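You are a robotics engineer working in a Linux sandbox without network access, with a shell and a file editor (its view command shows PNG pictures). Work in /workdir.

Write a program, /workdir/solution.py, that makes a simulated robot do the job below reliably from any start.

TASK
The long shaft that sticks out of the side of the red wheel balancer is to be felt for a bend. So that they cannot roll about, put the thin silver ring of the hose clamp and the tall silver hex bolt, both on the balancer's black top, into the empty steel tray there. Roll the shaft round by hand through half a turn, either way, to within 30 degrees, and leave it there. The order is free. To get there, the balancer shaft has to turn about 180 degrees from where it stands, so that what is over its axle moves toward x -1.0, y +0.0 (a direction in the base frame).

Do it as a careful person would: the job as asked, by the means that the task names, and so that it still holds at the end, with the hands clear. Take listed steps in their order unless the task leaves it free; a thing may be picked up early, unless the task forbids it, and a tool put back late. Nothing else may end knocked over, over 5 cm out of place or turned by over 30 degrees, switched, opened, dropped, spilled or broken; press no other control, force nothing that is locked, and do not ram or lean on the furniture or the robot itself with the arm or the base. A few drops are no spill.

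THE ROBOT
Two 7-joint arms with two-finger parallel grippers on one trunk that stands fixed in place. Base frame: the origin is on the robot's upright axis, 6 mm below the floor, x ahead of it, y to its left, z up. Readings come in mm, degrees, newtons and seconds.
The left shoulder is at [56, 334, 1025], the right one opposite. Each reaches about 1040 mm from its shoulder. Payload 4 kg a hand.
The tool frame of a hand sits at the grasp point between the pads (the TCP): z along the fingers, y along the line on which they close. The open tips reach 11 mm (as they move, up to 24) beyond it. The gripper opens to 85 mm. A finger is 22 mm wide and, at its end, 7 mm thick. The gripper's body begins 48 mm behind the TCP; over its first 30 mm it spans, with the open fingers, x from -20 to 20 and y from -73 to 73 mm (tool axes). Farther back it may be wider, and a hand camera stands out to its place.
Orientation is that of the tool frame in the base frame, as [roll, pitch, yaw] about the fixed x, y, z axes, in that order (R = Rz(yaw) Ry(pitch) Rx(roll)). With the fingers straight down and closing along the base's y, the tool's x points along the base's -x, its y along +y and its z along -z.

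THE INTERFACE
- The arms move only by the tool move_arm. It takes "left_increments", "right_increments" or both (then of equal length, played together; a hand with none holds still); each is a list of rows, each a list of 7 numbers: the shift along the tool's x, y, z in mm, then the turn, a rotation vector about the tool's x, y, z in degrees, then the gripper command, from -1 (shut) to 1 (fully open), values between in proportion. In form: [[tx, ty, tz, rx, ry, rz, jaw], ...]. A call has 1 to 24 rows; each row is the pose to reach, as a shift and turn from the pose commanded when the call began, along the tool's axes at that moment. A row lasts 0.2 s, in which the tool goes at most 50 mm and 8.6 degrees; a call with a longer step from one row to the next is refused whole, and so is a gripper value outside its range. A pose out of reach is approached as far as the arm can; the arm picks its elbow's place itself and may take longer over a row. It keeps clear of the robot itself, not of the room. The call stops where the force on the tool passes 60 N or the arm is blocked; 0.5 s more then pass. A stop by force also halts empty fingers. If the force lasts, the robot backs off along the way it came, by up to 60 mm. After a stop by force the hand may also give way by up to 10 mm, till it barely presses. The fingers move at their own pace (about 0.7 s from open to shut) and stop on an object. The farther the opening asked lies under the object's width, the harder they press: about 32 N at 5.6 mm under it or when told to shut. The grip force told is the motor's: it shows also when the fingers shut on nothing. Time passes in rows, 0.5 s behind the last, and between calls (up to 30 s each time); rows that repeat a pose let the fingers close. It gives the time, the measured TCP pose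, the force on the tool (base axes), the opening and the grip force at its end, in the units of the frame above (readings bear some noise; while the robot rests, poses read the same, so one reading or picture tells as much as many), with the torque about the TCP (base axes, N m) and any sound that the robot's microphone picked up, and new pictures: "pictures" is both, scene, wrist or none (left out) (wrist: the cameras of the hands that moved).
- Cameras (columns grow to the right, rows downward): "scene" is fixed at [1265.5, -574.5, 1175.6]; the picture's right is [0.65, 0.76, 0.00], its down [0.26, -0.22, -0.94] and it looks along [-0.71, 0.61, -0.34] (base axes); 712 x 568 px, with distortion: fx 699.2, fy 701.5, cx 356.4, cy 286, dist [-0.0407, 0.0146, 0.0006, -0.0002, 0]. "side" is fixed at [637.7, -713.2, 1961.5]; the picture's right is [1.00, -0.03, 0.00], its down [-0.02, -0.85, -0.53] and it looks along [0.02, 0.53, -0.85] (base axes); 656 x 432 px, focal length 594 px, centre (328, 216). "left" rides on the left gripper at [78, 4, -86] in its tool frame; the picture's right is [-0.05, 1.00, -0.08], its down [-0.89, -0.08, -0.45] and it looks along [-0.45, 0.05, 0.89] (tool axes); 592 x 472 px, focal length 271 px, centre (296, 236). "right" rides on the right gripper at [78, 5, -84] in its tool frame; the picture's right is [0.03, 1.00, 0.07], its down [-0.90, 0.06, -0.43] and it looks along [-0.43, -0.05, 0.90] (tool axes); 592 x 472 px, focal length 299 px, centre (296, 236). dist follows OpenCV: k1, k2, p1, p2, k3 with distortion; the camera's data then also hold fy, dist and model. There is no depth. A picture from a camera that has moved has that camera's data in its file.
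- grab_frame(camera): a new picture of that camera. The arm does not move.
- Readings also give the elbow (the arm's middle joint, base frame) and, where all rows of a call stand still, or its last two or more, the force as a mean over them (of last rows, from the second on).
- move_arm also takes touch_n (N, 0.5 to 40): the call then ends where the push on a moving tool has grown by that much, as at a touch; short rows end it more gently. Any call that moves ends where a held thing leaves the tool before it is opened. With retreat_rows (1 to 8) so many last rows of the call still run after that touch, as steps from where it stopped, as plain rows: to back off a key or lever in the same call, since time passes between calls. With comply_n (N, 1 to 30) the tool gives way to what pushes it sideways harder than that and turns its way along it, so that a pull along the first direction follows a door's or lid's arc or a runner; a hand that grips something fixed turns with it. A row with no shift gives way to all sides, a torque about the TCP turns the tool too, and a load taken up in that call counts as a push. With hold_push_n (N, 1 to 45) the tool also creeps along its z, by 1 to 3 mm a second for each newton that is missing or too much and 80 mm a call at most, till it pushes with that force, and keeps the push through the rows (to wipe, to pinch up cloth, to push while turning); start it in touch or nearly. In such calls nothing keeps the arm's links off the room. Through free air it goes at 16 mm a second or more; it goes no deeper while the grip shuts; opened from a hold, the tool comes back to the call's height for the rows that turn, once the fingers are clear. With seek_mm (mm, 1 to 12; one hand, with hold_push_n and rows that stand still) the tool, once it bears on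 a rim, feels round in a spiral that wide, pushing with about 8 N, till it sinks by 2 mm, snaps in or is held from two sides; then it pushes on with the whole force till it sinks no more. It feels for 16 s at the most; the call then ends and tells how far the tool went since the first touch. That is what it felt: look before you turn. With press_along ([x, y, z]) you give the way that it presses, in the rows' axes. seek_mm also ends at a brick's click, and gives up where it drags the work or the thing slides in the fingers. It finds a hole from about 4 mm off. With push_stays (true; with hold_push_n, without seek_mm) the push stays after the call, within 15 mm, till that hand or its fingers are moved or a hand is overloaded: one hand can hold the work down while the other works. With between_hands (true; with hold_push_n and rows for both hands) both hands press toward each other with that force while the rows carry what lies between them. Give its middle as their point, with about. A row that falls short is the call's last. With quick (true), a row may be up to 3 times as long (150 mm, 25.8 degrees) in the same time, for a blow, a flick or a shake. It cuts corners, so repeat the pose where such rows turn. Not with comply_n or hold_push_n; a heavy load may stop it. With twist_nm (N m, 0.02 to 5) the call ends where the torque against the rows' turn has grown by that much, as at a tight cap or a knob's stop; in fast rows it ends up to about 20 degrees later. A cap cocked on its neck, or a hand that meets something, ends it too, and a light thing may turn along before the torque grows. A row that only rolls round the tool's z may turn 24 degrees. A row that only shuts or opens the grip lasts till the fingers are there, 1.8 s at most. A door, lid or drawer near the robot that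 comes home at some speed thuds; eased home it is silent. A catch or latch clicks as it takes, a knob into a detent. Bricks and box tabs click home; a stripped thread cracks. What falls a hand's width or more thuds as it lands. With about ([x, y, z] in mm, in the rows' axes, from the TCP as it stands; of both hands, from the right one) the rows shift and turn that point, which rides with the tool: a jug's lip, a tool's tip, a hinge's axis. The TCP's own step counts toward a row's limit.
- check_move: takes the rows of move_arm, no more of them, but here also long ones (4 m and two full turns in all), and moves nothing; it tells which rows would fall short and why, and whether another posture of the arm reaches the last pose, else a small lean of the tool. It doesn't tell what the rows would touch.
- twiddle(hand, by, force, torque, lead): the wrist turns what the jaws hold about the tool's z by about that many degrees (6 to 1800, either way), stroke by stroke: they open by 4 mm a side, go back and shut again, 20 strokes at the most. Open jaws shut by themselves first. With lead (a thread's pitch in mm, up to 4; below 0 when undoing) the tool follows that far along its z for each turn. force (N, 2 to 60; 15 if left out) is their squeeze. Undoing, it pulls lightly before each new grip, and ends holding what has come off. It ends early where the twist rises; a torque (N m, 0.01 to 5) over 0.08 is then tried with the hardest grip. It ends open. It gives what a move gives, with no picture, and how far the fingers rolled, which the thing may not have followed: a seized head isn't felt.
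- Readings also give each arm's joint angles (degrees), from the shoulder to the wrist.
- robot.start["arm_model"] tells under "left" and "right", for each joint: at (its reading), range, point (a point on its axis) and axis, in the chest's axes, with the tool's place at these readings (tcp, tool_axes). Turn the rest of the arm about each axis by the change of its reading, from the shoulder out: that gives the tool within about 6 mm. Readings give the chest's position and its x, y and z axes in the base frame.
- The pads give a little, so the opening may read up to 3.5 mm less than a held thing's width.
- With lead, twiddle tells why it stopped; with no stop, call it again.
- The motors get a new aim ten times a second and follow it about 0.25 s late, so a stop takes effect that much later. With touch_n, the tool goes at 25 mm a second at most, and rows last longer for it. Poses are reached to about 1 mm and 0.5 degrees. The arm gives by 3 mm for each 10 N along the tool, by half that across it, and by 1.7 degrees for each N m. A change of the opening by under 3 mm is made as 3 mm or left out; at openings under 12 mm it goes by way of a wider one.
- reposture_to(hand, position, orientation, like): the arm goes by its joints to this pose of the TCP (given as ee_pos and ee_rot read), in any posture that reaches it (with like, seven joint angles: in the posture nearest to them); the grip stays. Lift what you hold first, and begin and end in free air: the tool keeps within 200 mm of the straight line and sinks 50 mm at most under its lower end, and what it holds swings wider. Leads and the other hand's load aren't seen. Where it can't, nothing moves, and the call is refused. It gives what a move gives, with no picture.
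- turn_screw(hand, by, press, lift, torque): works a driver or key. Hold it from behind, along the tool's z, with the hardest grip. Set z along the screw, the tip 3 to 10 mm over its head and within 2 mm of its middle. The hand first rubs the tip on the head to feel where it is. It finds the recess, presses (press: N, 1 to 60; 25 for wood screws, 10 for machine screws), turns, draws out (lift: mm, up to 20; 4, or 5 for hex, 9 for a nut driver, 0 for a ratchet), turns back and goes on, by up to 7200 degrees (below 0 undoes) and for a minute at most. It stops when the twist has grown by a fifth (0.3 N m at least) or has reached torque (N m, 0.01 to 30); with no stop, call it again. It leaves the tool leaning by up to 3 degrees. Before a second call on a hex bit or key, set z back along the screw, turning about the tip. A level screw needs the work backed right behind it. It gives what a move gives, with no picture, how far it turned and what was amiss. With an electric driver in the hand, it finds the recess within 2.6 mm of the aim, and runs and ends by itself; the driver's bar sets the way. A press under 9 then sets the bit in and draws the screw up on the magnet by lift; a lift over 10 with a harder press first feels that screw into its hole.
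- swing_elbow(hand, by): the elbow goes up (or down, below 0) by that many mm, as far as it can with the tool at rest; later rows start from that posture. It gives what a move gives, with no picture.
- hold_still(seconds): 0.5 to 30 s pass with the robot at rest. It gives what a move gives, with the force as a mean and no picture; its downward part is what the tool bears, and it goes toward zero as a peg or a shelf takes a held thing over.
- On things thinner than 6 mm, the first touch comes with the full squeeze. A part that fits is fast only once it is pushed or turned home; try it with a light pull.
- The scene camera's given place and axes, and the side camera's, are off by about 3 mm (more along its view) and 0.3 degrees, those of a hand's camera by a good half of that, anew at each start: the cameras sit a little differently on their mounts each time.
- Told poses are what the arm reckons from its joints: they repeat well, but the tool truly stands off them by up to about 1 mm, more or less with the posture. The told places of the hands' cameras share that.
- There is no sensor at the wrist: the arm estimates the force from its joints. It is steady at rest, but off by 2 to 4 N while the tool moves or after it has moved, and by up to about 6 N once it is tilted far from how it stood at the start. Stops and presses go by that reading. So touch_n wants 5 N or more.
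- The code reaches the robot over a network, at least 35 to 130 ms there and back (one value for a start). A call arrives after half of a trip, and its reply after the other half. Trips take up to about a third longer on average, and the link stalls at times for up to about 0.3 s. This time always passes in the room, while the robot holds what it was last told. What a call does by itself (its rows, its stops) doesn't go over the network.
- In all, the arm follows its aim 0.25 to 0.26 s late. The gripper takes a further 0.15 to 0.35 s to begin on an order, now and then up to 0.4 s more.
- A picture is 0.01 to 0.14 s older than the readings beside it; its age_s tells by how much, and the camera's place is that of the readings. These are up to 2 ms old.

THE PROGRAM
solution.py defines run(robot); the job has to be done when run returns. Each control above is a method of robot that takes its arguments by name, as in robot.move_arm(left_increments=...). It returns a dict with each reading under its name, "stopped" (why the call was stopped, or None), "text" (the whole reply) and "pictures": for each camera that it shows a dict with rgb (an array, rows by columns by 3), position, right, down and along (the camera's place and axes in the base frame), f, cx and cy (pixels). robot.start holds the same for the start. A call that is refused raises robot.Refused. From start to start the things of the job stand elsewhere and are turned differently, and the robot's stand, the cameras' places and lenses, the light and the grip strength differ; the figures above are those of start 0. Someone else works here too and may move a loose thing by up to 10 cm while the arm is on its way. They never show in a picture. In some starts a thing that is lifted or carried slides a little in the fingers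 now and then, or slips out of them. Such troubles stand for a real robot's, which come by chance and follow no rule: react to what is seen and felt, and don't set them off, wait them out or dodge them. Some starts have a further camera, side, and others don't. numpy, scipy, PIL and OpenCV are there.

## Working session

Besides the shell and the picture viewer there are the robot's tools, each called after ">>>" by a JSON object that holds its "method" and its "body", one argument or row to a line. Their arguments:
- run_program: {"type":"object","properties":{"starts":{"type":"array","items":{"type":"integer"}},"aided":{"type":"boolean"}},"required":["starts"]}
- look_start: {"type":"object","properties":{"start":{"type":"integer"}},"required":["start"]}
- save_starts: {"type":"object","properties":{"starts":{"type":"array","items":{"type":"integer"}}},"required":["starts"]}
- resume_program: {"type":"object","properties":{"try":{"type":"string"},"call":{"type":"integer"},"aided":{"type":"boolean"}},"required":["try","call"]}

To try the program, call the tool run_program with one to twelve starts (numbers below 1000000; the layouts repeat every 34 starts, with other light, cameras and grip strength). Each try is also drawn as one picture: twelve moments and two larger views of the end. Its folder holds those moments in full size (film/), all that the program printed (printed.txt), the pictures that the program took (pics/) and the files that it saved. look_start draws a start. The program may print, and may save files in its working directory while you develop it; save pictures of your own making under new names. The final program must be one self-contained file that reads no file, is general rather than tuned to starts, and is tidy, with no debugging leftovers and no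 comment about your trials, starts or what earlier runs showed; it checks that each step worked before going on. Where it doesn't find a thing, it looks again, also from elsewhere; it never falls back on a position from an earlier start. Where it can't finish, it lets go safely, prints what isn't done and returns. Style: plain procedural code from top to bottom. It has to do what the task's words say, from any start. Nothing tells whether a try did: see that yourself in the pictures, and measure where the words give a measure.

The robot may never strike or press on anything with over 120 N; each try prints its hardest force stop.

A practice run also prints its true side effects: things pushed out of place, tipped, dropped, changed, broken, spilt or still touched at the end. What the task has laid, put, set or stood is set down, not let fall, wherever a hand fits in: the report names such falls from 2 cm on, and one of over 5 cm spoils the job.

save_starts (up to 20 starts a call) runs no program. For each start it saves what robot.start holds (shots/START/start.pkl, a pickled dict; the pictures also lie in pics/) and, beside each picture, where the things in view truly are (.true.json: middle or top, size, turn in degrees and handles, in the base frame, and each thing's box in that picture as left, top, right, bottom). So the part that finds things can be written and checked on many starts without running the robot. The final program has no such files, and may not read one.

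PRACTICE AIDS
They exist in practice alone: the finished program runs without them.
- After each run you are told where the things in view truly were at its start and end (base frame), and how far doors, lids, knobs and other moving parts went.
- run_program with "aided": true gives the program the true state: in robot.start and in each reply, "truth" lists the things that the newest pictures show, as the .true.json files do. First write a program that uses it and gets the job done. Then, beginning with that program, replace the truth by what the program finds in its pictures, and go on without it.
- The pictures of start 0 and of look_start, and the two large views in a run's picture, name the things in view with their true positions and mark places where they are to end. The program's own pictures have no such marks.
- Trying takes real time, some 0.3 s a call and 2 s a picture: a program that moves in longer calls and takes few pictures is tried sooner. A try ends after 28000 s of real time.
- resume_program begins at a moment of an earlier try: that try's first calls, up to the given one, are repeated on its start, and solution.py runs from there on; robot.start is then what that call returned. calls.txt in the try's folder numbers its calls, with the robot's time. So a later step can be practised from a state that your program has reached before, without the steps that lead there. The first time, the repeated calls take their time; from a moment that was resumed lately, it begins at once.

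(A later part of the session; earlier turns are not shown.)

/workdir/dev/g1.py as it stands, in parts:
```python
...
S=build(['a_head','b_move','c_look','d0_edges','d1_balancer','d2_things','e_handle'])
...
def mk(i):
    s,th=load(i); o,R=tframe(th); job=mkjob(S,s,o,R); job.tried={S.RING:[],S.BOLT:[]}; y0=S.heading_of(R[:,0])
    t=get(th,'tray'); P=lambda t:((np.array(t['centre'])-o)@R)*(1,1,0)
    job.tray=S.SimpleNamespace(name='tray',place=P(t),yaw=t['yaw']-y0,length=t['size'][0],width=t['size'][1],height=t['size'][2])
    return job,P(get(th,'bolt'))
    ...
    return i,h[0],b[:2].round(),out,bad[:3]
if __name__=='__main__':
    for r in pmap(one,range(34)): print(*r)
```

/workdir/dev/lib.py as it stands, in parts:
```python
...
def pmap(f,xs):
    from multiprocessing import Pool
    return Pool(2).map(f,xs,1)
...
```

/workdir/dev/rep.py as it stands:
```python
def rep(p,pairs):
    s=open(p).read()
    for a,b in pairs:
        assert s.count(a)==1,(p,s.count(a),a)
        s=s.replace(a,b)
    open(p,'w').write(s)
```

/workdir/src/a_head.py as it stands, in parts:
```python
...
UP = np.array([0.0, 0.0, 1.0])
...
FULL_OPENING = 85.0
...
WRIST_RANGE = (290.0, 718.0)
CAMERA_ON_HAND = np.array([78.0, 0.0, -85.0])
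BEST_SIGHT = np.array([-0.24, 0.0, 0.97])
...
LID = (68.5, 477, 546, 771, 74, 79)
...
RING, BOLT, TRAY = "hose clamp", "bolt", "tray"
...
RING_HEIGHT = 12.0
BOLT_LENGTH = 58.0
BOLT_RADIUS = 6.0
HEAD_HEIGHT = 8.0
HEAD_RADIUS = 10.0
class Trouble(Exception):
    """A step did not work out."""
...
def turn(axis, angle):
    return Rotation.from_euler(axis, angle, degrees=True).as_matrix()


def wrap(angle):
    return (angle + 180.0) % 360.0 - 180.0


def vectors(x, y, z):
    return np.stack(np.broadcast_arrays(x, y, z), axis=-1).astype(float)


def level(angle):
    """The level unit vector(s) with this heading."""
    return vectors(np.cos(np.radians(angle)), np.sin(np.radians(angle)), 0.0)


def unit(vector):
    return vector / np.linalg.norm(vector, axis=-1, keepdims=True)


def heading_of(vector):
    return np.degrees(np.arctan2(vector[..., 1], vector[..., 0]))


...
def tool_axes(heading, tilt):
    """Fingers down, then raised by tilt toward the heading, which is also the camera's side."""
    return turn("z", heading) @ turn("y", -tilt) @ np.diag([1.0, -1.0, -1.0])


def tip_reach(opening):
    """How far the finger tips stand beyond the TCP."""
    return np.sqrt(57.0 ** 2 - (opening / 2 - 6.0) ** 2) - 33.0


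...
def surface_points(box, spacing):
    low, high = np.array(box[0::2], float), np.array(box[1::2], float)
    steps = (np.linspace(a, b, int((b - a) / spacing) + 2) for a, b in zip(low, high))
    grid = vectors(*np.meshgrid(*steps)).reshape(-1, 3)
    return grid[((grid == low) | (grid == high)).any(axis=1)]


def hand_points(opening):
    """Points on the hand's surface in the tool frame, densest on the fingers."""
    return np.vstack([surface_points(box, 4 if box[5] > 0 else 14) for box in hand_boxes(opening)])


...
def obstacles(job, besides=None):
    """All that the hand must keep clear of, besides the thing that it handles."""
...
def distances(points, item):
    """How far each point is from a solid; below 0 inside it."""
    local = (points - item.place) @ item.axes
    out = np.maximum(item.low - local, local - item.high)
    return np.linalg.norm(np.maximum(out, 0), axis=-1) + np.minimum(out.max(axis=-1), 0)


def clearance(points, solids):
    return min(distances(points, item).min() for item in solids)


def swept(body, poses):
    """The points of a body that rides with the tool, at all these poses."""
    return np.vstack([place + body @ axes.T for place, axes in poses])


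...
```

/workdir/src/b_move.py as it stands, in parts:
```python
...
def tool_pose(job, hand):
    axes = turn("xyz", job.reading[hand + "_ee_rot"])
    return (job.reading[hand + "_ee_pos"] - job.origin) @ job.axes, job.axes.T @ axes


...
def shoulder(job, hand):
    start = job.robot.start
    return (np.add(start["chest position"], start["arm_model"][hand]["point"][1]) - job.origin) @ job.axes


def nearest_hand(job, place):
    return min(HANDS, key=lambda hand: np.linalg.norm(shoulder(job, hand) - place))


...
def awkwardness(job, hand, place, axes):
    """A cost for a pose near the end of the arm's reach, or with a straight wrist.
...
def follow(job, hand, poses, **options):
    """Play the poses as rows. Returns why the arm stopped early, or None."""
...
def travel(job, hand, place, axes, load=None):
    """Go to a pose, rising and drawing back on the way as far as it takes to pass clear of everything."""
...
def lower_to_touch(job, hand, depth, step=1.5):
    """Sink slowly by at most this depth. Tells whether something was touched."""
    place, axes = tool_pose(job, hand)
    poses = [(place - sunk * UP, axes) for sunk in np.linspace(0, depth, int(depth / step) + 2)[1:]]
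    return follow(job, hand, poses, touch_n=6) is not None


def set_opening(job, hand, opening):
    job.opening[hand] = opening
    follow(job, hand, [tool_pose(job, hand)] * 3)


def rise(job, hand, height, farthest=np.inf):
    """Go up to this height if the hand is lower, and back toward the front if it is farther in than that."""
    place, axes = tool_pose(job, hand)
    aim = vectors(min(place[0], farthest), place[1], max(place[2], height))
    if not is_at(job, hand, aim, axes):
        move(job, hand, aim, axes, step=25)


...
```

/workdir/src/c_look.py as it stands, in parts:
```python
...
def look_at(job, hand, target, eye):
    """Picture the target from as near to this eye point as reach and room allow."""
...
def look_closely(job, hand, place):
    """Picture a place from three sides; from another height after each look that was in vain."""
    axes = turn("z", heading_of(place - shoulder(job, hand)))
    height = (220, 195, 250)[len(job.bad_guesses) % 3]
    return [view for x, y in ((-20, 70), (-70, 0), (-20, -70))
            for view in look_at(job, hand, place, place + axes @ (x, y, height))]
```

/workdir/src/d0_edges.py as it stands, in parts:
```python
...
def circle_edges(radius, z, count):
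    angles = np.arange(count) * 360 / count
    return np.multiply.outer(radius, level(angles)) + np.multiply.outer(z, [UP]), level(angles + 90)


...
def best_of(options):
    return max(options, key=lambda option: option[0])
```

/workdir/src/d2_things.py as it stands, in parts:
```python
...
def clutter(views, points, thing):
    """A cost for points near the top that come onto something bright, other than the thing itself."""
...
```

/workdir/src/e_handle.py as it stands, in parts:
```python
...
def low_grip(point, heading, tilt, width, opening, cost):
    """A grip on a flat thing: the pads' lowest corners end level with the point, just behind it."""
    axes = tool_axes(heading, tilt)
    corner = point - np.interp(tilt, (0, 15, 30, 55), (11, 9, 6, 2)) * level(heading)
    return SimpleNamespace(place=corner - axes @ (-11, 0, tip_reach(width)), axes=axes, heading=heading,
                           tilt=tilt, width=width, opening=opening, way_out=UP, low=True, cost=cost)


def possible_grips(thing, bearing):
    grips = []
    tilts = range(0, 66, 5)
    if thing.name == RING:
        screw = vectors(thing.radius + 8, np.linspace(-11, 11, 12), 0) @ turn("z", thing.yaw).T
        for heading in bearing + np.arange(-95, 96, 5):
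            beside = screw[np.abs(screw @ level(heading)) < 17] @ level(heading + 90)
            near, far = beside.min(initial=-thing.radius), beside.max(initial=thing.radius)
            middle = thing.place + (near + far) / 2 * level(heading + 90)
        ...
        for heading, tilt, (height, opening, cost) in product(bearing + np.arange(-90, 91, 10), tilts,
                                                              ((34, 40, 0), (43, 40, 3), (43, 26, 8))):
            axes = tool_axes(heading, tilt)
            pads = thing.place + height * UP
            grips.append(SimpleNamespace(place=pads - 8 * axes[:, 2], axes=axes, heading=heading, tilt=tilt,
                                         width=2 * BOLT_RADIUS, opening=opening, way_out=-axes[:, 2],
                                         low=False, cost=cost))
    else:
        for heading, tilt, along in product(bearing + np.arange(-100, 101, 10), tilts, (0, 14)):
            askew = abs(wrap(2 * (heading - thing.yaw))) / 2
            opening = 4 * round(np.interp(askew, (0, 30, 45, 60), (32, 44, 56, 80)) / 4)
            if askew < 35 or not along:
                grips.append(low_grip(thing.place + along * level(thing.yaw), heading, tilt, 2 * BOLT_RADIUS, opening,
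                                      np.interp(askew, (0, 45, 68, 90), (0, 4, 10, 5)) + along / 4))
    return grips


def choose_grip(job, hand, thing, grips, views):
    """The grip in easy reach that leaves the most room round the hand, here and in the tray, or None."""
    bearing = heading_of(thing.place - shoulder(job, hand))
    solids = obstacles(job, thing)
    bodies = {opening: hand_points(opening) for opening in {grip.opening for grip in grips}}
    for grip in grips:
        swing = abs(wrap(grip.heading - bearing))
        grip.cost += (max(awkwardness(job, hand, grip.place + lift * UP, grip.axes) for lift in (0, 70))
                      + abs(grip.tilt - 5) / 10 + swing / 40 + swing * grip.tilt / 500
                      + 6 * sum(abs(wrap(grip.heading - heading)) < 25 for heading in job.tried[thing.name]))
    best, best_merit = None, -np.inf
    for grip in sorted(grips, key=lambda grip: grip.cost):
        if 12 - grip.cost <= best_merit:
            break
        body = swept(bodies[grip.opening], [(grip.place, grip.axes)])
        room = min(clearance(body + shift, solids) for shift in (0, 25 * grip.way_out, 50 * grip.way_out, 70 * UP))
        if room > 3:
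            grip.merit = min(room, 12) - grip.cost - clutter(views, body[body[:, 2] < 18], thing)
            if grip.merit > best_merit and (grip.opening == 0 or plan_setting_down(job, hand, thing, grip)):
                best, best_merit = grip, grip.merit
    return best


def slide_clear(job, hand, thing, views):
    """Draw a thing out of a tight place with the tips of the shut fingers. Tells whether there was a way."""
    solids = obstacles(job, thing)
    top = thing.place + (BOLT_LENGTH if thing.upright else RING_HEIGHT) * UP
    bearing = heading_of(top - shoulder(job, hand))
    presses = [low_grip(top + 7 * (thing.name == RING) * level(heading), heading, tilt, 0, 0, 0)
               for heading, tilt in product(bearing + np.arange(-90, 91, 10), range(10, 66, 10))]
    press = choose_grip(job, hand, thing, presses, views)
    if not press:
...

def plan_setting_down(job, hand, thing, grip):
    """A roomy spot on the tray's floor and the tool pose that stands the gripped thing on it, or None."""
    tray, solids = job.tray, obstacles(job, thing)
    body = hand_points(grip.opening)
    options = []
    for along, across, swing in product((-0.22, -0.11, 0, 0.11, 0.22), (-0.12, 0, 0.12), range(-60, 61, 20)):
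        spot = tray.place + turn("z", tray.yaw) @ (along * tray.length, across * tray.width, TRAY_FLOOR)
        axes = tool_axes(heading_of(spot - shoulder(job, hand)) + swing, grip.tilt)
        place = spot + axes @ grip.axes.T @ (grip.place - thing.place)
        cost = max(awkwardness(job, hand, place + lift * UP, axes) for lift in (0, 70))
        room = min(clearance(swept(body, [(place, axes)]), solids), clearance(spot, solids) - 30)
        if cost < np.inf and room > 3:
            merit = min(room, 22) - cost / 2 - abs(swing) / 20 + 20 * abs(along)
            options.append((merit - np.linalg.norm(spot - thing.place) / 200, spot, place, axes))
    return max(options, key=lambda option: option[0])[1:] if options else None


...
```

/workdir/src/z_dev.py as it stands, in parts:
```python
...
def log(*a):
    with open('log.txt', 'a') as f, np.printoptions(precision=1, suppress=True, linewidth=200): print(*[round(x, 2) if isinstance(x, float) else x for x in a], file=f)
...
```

View /workdir/runs/017_start197/film.png

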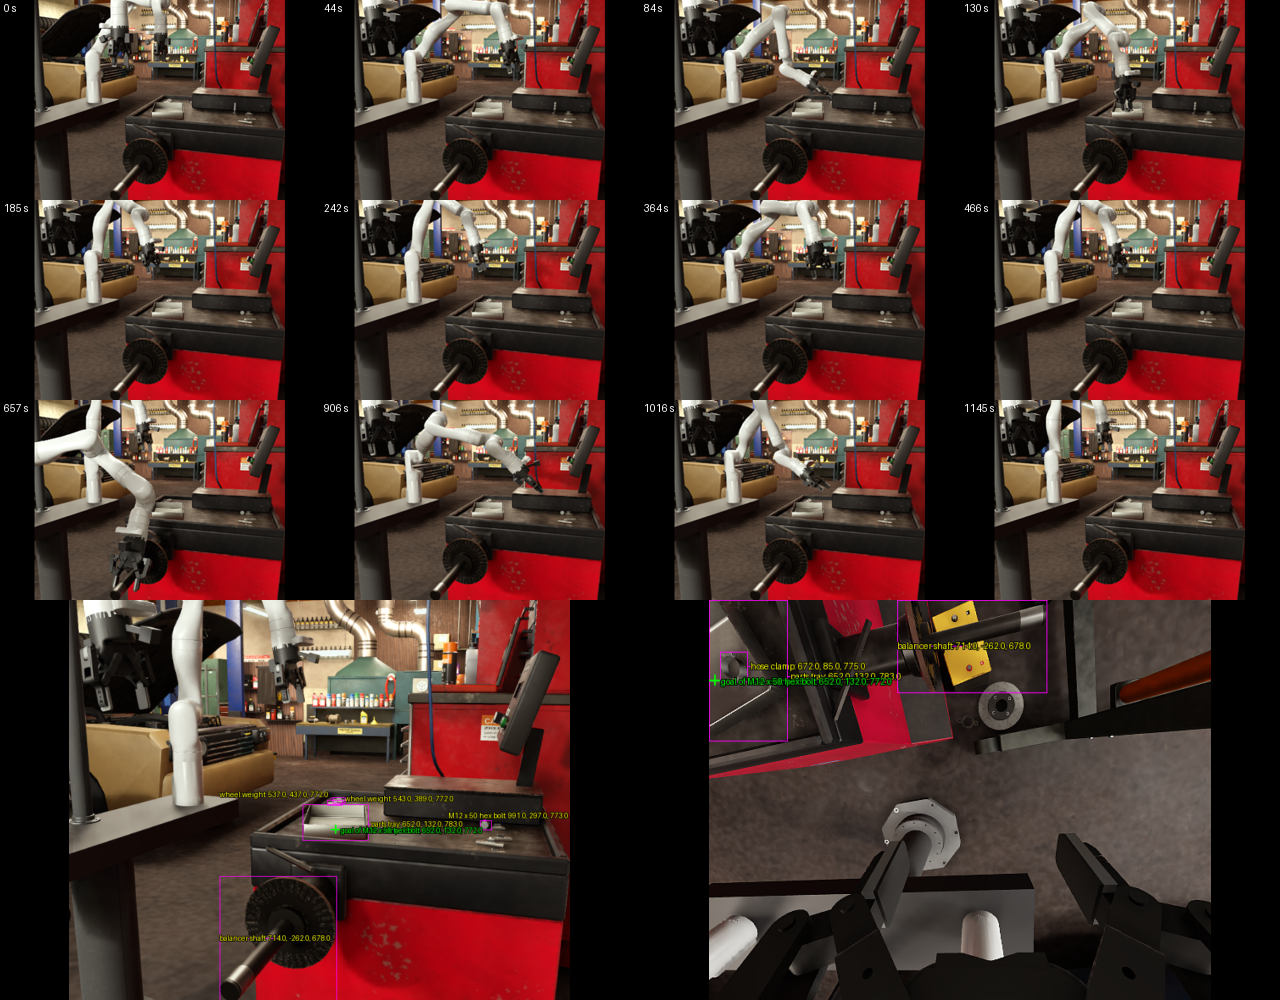

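```bash
cd /workdir; cp -r src src_017; python3 - <<'EOF'
import sys,re; sys.path.insert(0,'dev')
from rep import rep
s=open('src/e_handle.py').read()
a=s.index('def slide_clear'); b=s.index('def plan_setting_down')
s=s[:a]+'''def plan_drag(job, hand, thing, views):
    """Where the shut fingers bear on a thing's top, and the shift that draws it into the open; or None."""
    solids = obstacles(job, thing)
    top = thing.place + (BOLT_LENGTH if thing.upright else RING_HEIGHT) * UP
    bearing = heading_of(top - shoulder(job, hand))
    presses = [low_grip(top + 7 * (thing.name == RING) * level(heading), heading, tilt, 0, 0, 0)
               for heading, tilt in product(bearing + np.arange(-90, 91, 10), range(10, 66, 10))]
    press = choose_grip(job, hand, thing, presses, views)
    if not press:
        return None
    edge = top + circle_edges(HEAD_RADIUS if thing.upright else thing.radius, 0, 36)[0]
    options = [(0, None)]
    for shift in 35 * level(np.arange(0, 360, 15)):
        way = [(press.place + share * shift, press.axes) for share in np.linspace(0, 1, 5)]
        if clearance(swept(hand_points(0), way), solids) > 3 and clearance(edge + shift / 3, solids) > 0:
            strain = awkwardness(job, hand, *way[-1]) - awkwardness(job, hand, *way[0])
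            options.append((min(clearance(edge + shift, solids), 50) - 2 * clutter(views, edge + shift, thing)
                            - 2 * strain - shift @ level(bearing) / 10, (press, shift)))
    return best_of(options)[1]


def plan_push(job, hand, bolt, views):
    """Where the shut fingers come down beside an end of a lying bolt, and the shift that swings it out; or None."""
    solids, body = obstacles(job, bolt), hand_points(0)
    bearing = heading_of(bolt.place - shoulder(job, hand))
    pushes = []
    for along, side in product((-18, 18), (-90, 90)):
        end, way = bolt.place + along * level(bolt.yaw), level(bolt.yaw + side)
        before, after = (min(clearance(end + shift * way, solids), 80) for shift in (0, 40))
        gain = after - before - 40 * way @ level(bearing)
        if gain < 0 or after < HEAD_RADIUS:
            continue
        for heading, tilt, roll in product(bearing + np.arange(-90, 91, 10), range(10, 56, 5), (0, -70, 70)):
            axes = tool_axes(heading, tilt) @ turn("z", roll)
            points = body @ axes.T
            tips = points[body[:, 2] > tip_reach(0) - 1]
            place = end - vectors(*tips[:, :2].mean(axis=0), tips[:, 2].min())
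            low = points[points[:, 2] + place[2] < 2 * HEAD_RADIUS] + place
            if low[:, 2].min() > -0.1:
                pushes.append(SimpleNamespace(place=place - (((low - end) @ way).max() + HEAD_RADIUS) * way,
                                              axes=axes, heading=heading, tilt=tilt, opening=0, way_out=way,
                                              cost=abs(roll) / 20 - gain / 10))
    push = choose_grip(job, hand, bolt, pushes, views)
    return push and (push, 50 * push.way_out)


def slide_clear(job, hand, thing, views):
    """Slide a thing out of a tight place with the tips of the shut fingers. Tells whether there was a way."""
    rolls = thing.name == BOLT and not thing.upright
    plan = (plan_push if rolls else plan_drag)(job, hand, thing, views)
    if not plan:
        return False
    start, shift = plan
    log('# slide', start.place, float(start.heading), start.tilt, start.axes[2, 1], shift)
    set_opening(job, hand, 0)
    travel(job, hand, start.place + 70 * UP, start.axes)
    if lower_to_touch(job, hand, 58, step=5) or not lower_to_touch(job, hand, 20):
        job.tried[thing.name].append(start.heading)
        raise Trouble(f"the fingers did not come down at the {thing.name}")
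    place = tool_pose(job, hand)[0] + (3 if rolls else -0.5) * UP
    follow(job, hand, [(place + share * shift, start.axes) for share in np.linspace(0, 1, 18)], touch_n=20)
    rise(job, hand, 110)
    set_opening(job, hand, FULL_OPENING)
    return True


'''+s[b:]
open('src/e_handle.py','w').write(s)
rep('src/e_handle.py',[('tilts, (0, 14)):','tilts, (0, 14, -22)):'),
('''            opening = 4 * round(np.interp(askew, (0, 30, 45, 60), (32, 44, 56, 80)) / 4)
''','''            opening = 4 * round(np.interp(askew, (0, 30, 45, 60), (34, 44, 56, 80)) / 4)
'''),('+ along / 4))','+ abs(along) / 4))')])
rep('src/c_look.py',[('''    return [view for x, y in ((-20, 70), (-70, 0), (-20, -70))
            for view in look_at(job, hand, place, place + axes @ (x, y, height))]''','''    behind_housing = place[0] > LID[0] and place[1] > LID[2] - 55
    middle = place - vectors(0, 55 * behind_housing, 0)
    return [view for x, y in ((-20, 70), (-70, 0), (-20, -70))
            for view in look_at(job, hand, place, middle + axes @ (x, y, height))]''')])
EOF
cd dev; cat > g2.py <<'EOF'
from g1 import *
def one(i):
    job,b=mk(i); rng=np.random.default_rng(i); out=''; bad=[]
    for k in range(14):
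        while True:
            bolt=S.SimpleNamespace(name=S.BOLT,place=b+rng.uniform(25,65)*S.level(rng.uniform(-100,130)),yaw=rng.uniform(0,360),upright=False)
            if i==27 and k==0: bolt.place=S.vectors(339,511,0); bolt.yaw=78
            job.things={S.BOLT:bolt}
            if S.clearance(bolt.place+8*S.UP+np.outer([-25,0,25],S.level(bolt.yaw)),S.obstacles(job,bolt))>8: break
        for n in range(6):
            h=S.nearest_hand(job,bolt.place)
            g=S.choose_grip(job,h,bolt,S.possible_grips(bolt,S.heading_of(bolt.place-S.shoulder(job,h))),[])
            p=None if g else S.plan_push(job,h,bolt,[])
            if not p: break
            sg=np.sign((p[0].place+24*p[0].axes[:,2]-bolt.place)@S.level(bolt.yaw)); d=sg*S.level(bolt.yaw); piv=bolt.place-27*d
            d=S.unit(d+.85*S.unit(p[1])); bolt.place=piv+27*d; bolt.yaw=S.heading_of(sg*d)
        out+=str(n) if g else '-'
        if not g: bad.append([n]+np.round([*bolt.place[:2],bolt.yaw%180]).astype(int).tolist())
    return i,b[:2].round(),out,str(bad[:4]).replace(',','')
if __name__=='__main__':
    for r in pmap(one,[0,1,9,12,14,18,19,22,23,24,25,26,27,28,29,32]): print(*r)
EOF
export OMP_NUM_THREADS=1; time python3 g2.py
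```

```text
0 [231. 284.] -0000000000000 [[0 270 253 15]]
1 [283. 449.] 00000000000000 []
9 [196. 498.] 00-0-0-00000-0 [[0 196 523 174] [0 227 524 172] [0 181 524 48] [0 248 521 42]]
12 [301. 451.] 0000000-00-000 [[0 277 509 137] [0 336 496 100]]
14 [170. 417.] 00000000000000 []
18 [247. 507.] ---0-00-00-000 [[0 232 531 23] [0 290 535 171] [0 274 493 85] [0 302 483 45]]
19 [181. 501.] 00--0000-0000- [[0 189 528 165] [0 233 524 166] [0 221 522 3] [0 202 518 160]]
22 [232. 266.] 00000-00000000 [[0 235 233 4]]
23 [265. 498.] -0----0----00- [[0 284 520 127] [0 309 494 126] [0 292 500 109] [0 302 514 66]]
24 [320. 446.] 0000000000-000 [[0 369 484 111]]
25 [254. 273.] 00000000000000 []
26 [300. 486.] 00---0-0-00-0- [[0 330 496 123] [0 360 508 73] [0 331 502 125] [0 326 509 92]]
27 [296. 483.] --00-0--0-00-0 [[0 339 511 78] [0 281 518 104] [0 353 487 53] [0 340 518 40]]
28 [301. 401.] 000-00000000-0 [[0 352 378 115] [0 359 423 160]]
29 [144. 501.] 000-10-0001-00 [[0 132 524 160] [0 168 514 168] [0 204 506 109]]
32 [129. 454.] 00000000000000 []
real	1m50.090s
user	3m20.316s
sys	0m0.184s
```

```bash
cd /workdir/dev; cat > g3.py <<'EOF'
from g1 import *
np.set_printoptions(precision=1,suppress=True,linewidth=150)
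def cg(job,hand,thing,grips,views):
    sol=S.obstacles(job,thing); B=S.hand_points(0); R=[]
    for g in grips:
        a=max(S.awkwardness(job,hand,g.place+l*S.UP,g.axes) for l in (0,70))
        if a<np.inf:
            b=S.swept(B,[(g.place,g.axes)]); M=np.array([[S.clearance(b+s,[x]) for x in sol] for s in (0,50*g.way_out,70*S.UP)]); k=np.unravel_index(M.argmin(),M.shape)
            R.append([M.min(),*k,a,g.heading,g.tilt,g.axes[2,1],*(g.place+24*g.axes[:,2])[:2],S.heading_of(g.way_out),*B[S.distances(b+(0,50*g.way_out,70*S.UP)[k[0]],sol[k[1]]).argmin()]])
    print(len(grips),len(R)); print(np.array(sorted(R)[::-1][:3]))
S.choose_grip=cg
for i,x,y,a in ((27,339,511,78),(12,277,509,137),(18,274,493,85),(29,204,506,109),(9,196,523,174),(28,352,378,115),(0,270,253,15)):
    job,b=mk(i); bolt=S.SimpleNamespace(name=S.BOLT,place=S.vectors(x,y,0),yaw=a,upright=False); job.things={S.BOLT:bolt}; h=S.nearest_hand(job,bolt.place); print(i,x,y,a,S.shoulder(job,'left'),S.shoulder(job,'right')); S.plan_push(job,h,bolt,[])
EOF
python3 g3.py
```

```text
27 339 511 78 [-582.2  655.3  259.8] [-658.4  -10.8  259.8]
1064 2
[[-25.2   1.    0.   11.5  -8.9  55.    0.  387.6 482.3 168.  -14.  -73.  -72.7]
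 [-36.8   1.    0.   11.4  -8.9  55.    0.  395.1 517.5 168.  -14.  -52.  -49.2]]
12 277 509 137 [-622.1  633.8  261.9] [-562.1  -33.7  261.9]
1064 56
[[ -20.9    0.     0.     6.6    2.1   45.     0.   314.3  522.4 -133.   -14.   -73.   -60. ]
 [ -25.8    0.     0.     4.8   22.1   45.     0.   289.3  548.5 -133.    -4.7  -52.   -38.3]
 [ -26.5    0.     0.     6.4   12.1   50.     0.   325.8  534.7 -133.   -14.   -73.   -60. ]]
18 274 493 85 [-645.1  662.8  269.7] [-592.7   -5.3  269.7]
1064 1
[[-32.5   0.    0.   11.6 -10.5  55.    0.  329.3 506.2 175.  -14.  -73.  -60. ]]
29 204 506 109 [-588.8  760.8  269.6] [-661.5   94.1  269.6]
1064 247
[[   1.2    0.     1.     4.7    2.2   40.     0.6  291.5  517.  -161.    20.   -40.   -98. ]
 [   0.1    0.     1.     3.9   22.2   50.     0.   259.8  506.2 -161.     4.7  -73.   -72.7]
 [  -0.2    2.     1.     4.7   22.2   35.     0.5  234.   535.4 -161.    11.    -7.    23.7]]
9 196 523 174 [-690.2  638.5  261.8] [-606.6  -25.8  261.8]
1064 168
[[-10.4   0.    0.    5.   22.6  35.    0.5 181.1 552.1 -96.   20.  -13.  -14.3]
 [-13.4   0.    0.    3.4  12.6  35.    0.5 180.8 549.2 -96.   20.  -40.  -48. ]
 [-15.9   0.    0.    4.6  12.6  40.    0.6 217.4 552.4 -96.   20.  -40.  -48. ]]
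28 352 378 115 [-624.7  718.3  256.7] [-627.2   48.   256.7]
1064 0
[]
0 270 253 15 [-623.4  588.7  258. ] [-602.8  -79.6  258. ]
1064 81
[[ -3.5   0.    7.    6.9  20.9  45.    0.  293.6 235.4 105.  -20.   13.  -14.3]
 [ -5.2   0.    7.    6.3   0.9  50.    0.  296.1 225.9 105.  -20.   13.  -14.3]
 [ -5.4   0.    7.    6.9   0.9  55.    0.  296.2 225.8 105.  -20.   13.  -14.3]]
```

```bash
cd /workdir; cp src/e_handle.py /tmp/e_push.py; cp src_017/e_handle.py src/e_handle.py; python3 - <<'EOF'
import sys,re; sys.path.insert(0,'dev')
from rep import rep
s=open('src/e_handle.py').read()
a=s.index('def possible_grips'); b=s.index('def choose_grip')
s=s[:a]+'''def ring_grips(ring, bearing):
    """Grips across the ring, best where neither finger meets the clamp's screw."""
    screw = vectors(ring.radius + 8, np.linspace(-11, 11, 12), 0) @ turn("z", ring.yaw).T
    grips = []
    for heading in bearing + np.arange(-95, 96, 5):
        beside = screw[np.abs(screw @ level(heading)) < 17] @ level(heading + 90)
        near, far = beside.min(initial=-ring.radius), beside.max(initial=ring.radius)
        middle = ring.place + (near + far) / 2 * level(heading + 90)
        toward_screw = abs(level(ring.yaw) @ level(heading + 90))
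        on_screw = min(far - near - 2 * ring.radius, 4) / 4
        grips += [low_grip(middle, heading, tilt, far - near, round(far - near) + 16,
                           3 * toward_screw + on_screw * (4 + tilt / 3)) for tilt in GRIP_TILTS]
    return grips


def standing_bolt_grips(bolt, bearing):
    grips = []
    for heading, tilt, (height, opening, cost) in product(bearing + np.arange(-90, 91, 5), GRIP_TILTS,
                                                          ((34, 40, 0), (43, 40, 3), (43, 26, 8))):
        axes = tool_axes(heading, tilt)
        grips.append(SimpleNamespace(place=bolt.place + height * UP - 8 * axes[:, 2], axes=axes, heading=heading,
                                     tilt=tilt, width=2 * BOLT_RADIUS, opening=opening, way_out=-axes[:, 2],
                                     low=False, cost=cost))
    return grips


def lying_bolt_grips(bolt, bearing):
    """Grips at the middle or toward an end. Fingers that close askew turn the bolt into line."""
    end = BOLT_LENGTH / 2
    parts = ((-end, end, -BOLT_RADIUS, BOLT_RADIUS, 0, 14), (-end, HEAD_HEIGHT - end, -HEAD_RADIUS, HEAD_RADIUS, 0, 18))
    outside = bolt.place + np.vstack([surface_points(box, 4) for box in parts]) @ turn("z", bolt.yaw).T
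    grips = []
    for heading, tilt, along in product(bearing + np.arange(-95, 96, 5), GRIP_TILTS, (0, -11, 11, -20, 20)):
        askew = abs(wrap(2 * (heading - bolt.yaw))) / 2
        cost = np.interp(askew, (0, 45, 68, 90), (0, 4, 10, 5)) + abs(along) * (0.25 + askew / 150)
        grip = low_grip(bolt.place + along * level(bolt.yaw), heading, tilt, 2 * BOLT_RADIUS, 0, cost)
        x, y, z = ((outside - grip.place) @ grip.axes).T
        in_the_way = (np.abs(x) < 14) & (z < tip_reach(grip.width) + 3)
        grip.opening = 4 * round(np.abs(y[in_the_way]).max() / 2) + 16
        if grip.opening < FULL_OPENING:
            grips.append(grip)
    return grips


def possible_grips(thing, bearing):
    if thing.name == RING:
        return ring_grips(thing, bearing)
    return standing_bolt_grips(thing, bearing) if thing.upright else lying_bolt_grips(thing, bearing)


'''+s[b:]
open('src/e_handle.py','w').write(s)
rep('src/a_head.py',[('CAMERA_ON_HAND =','GRIP_TILTS = range(0, 66, 5)\nCAMERA_ON_HAND =')])
rep('dev/g2.py',[('p=None if g else S.plan_push(job,h,bolt,[])','p=None')])
EOF
cd dev; export OMP_NUM_THREADS=1; time python3 g2.py
```

```text
0 [231. 284.] -0000000000000 [[0 270 253 15]]
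1 [283. 449.] 00000000000000 []
9 [196. 498.] 00-0-0-00000-0 [[0 196 523 174] [0 227 524 172] [0 181 524 48] [0 248 521 42]]
12 [301. 451.] 0000000-00-000 [[0 277 509 137] [0 336 496 100]]
14 [170. 417.] 00000000000000 []
18 [247. 507.] ---0000000-000 [[0 232 531 23] [0 290 535 171] [0 274 493 85] [0 298 487 125]]
19 [181. 501.] 00--0000-0000- [[0 189 528 165] [0 233 524 166] [0 221 522 3] [0 202 518 160]]
22 [232. 266.] 00000-00000000 [[0 235 233 4]]
23 [265. 498.] -0--0-0----00- [[0 284 520 127] [0 309 494 126] [0 292 500 109] [0 311 519 126]]
24 [320. 446.] 0000000000-000 [[0 369 484 111]]
25 [254. 273.] 00000000000000 []
26 [300. 486.] 0000-000-00-0- [[0 331 502 125] [0 328 528 137] [0 303 514 111] [0 339 508 154]]
27 [296. 483.] --0000--0000-0 [[0 339 511 78] [0 281 518 104] [0 340 518 40] [0 263 534 5]]
28 [301. 401.] 000-0000000000 [[0 352 378 115]]
29 [144. 501.] 000--0-0000-00 [[0 132 524 160] [0 181 510 98] [0 168 514 168] [0 204 506 109]]
32 [129. 454.] 00000000000000 []
real	3m11.938s
user	6m6.649s
sys	0m0.114s
```

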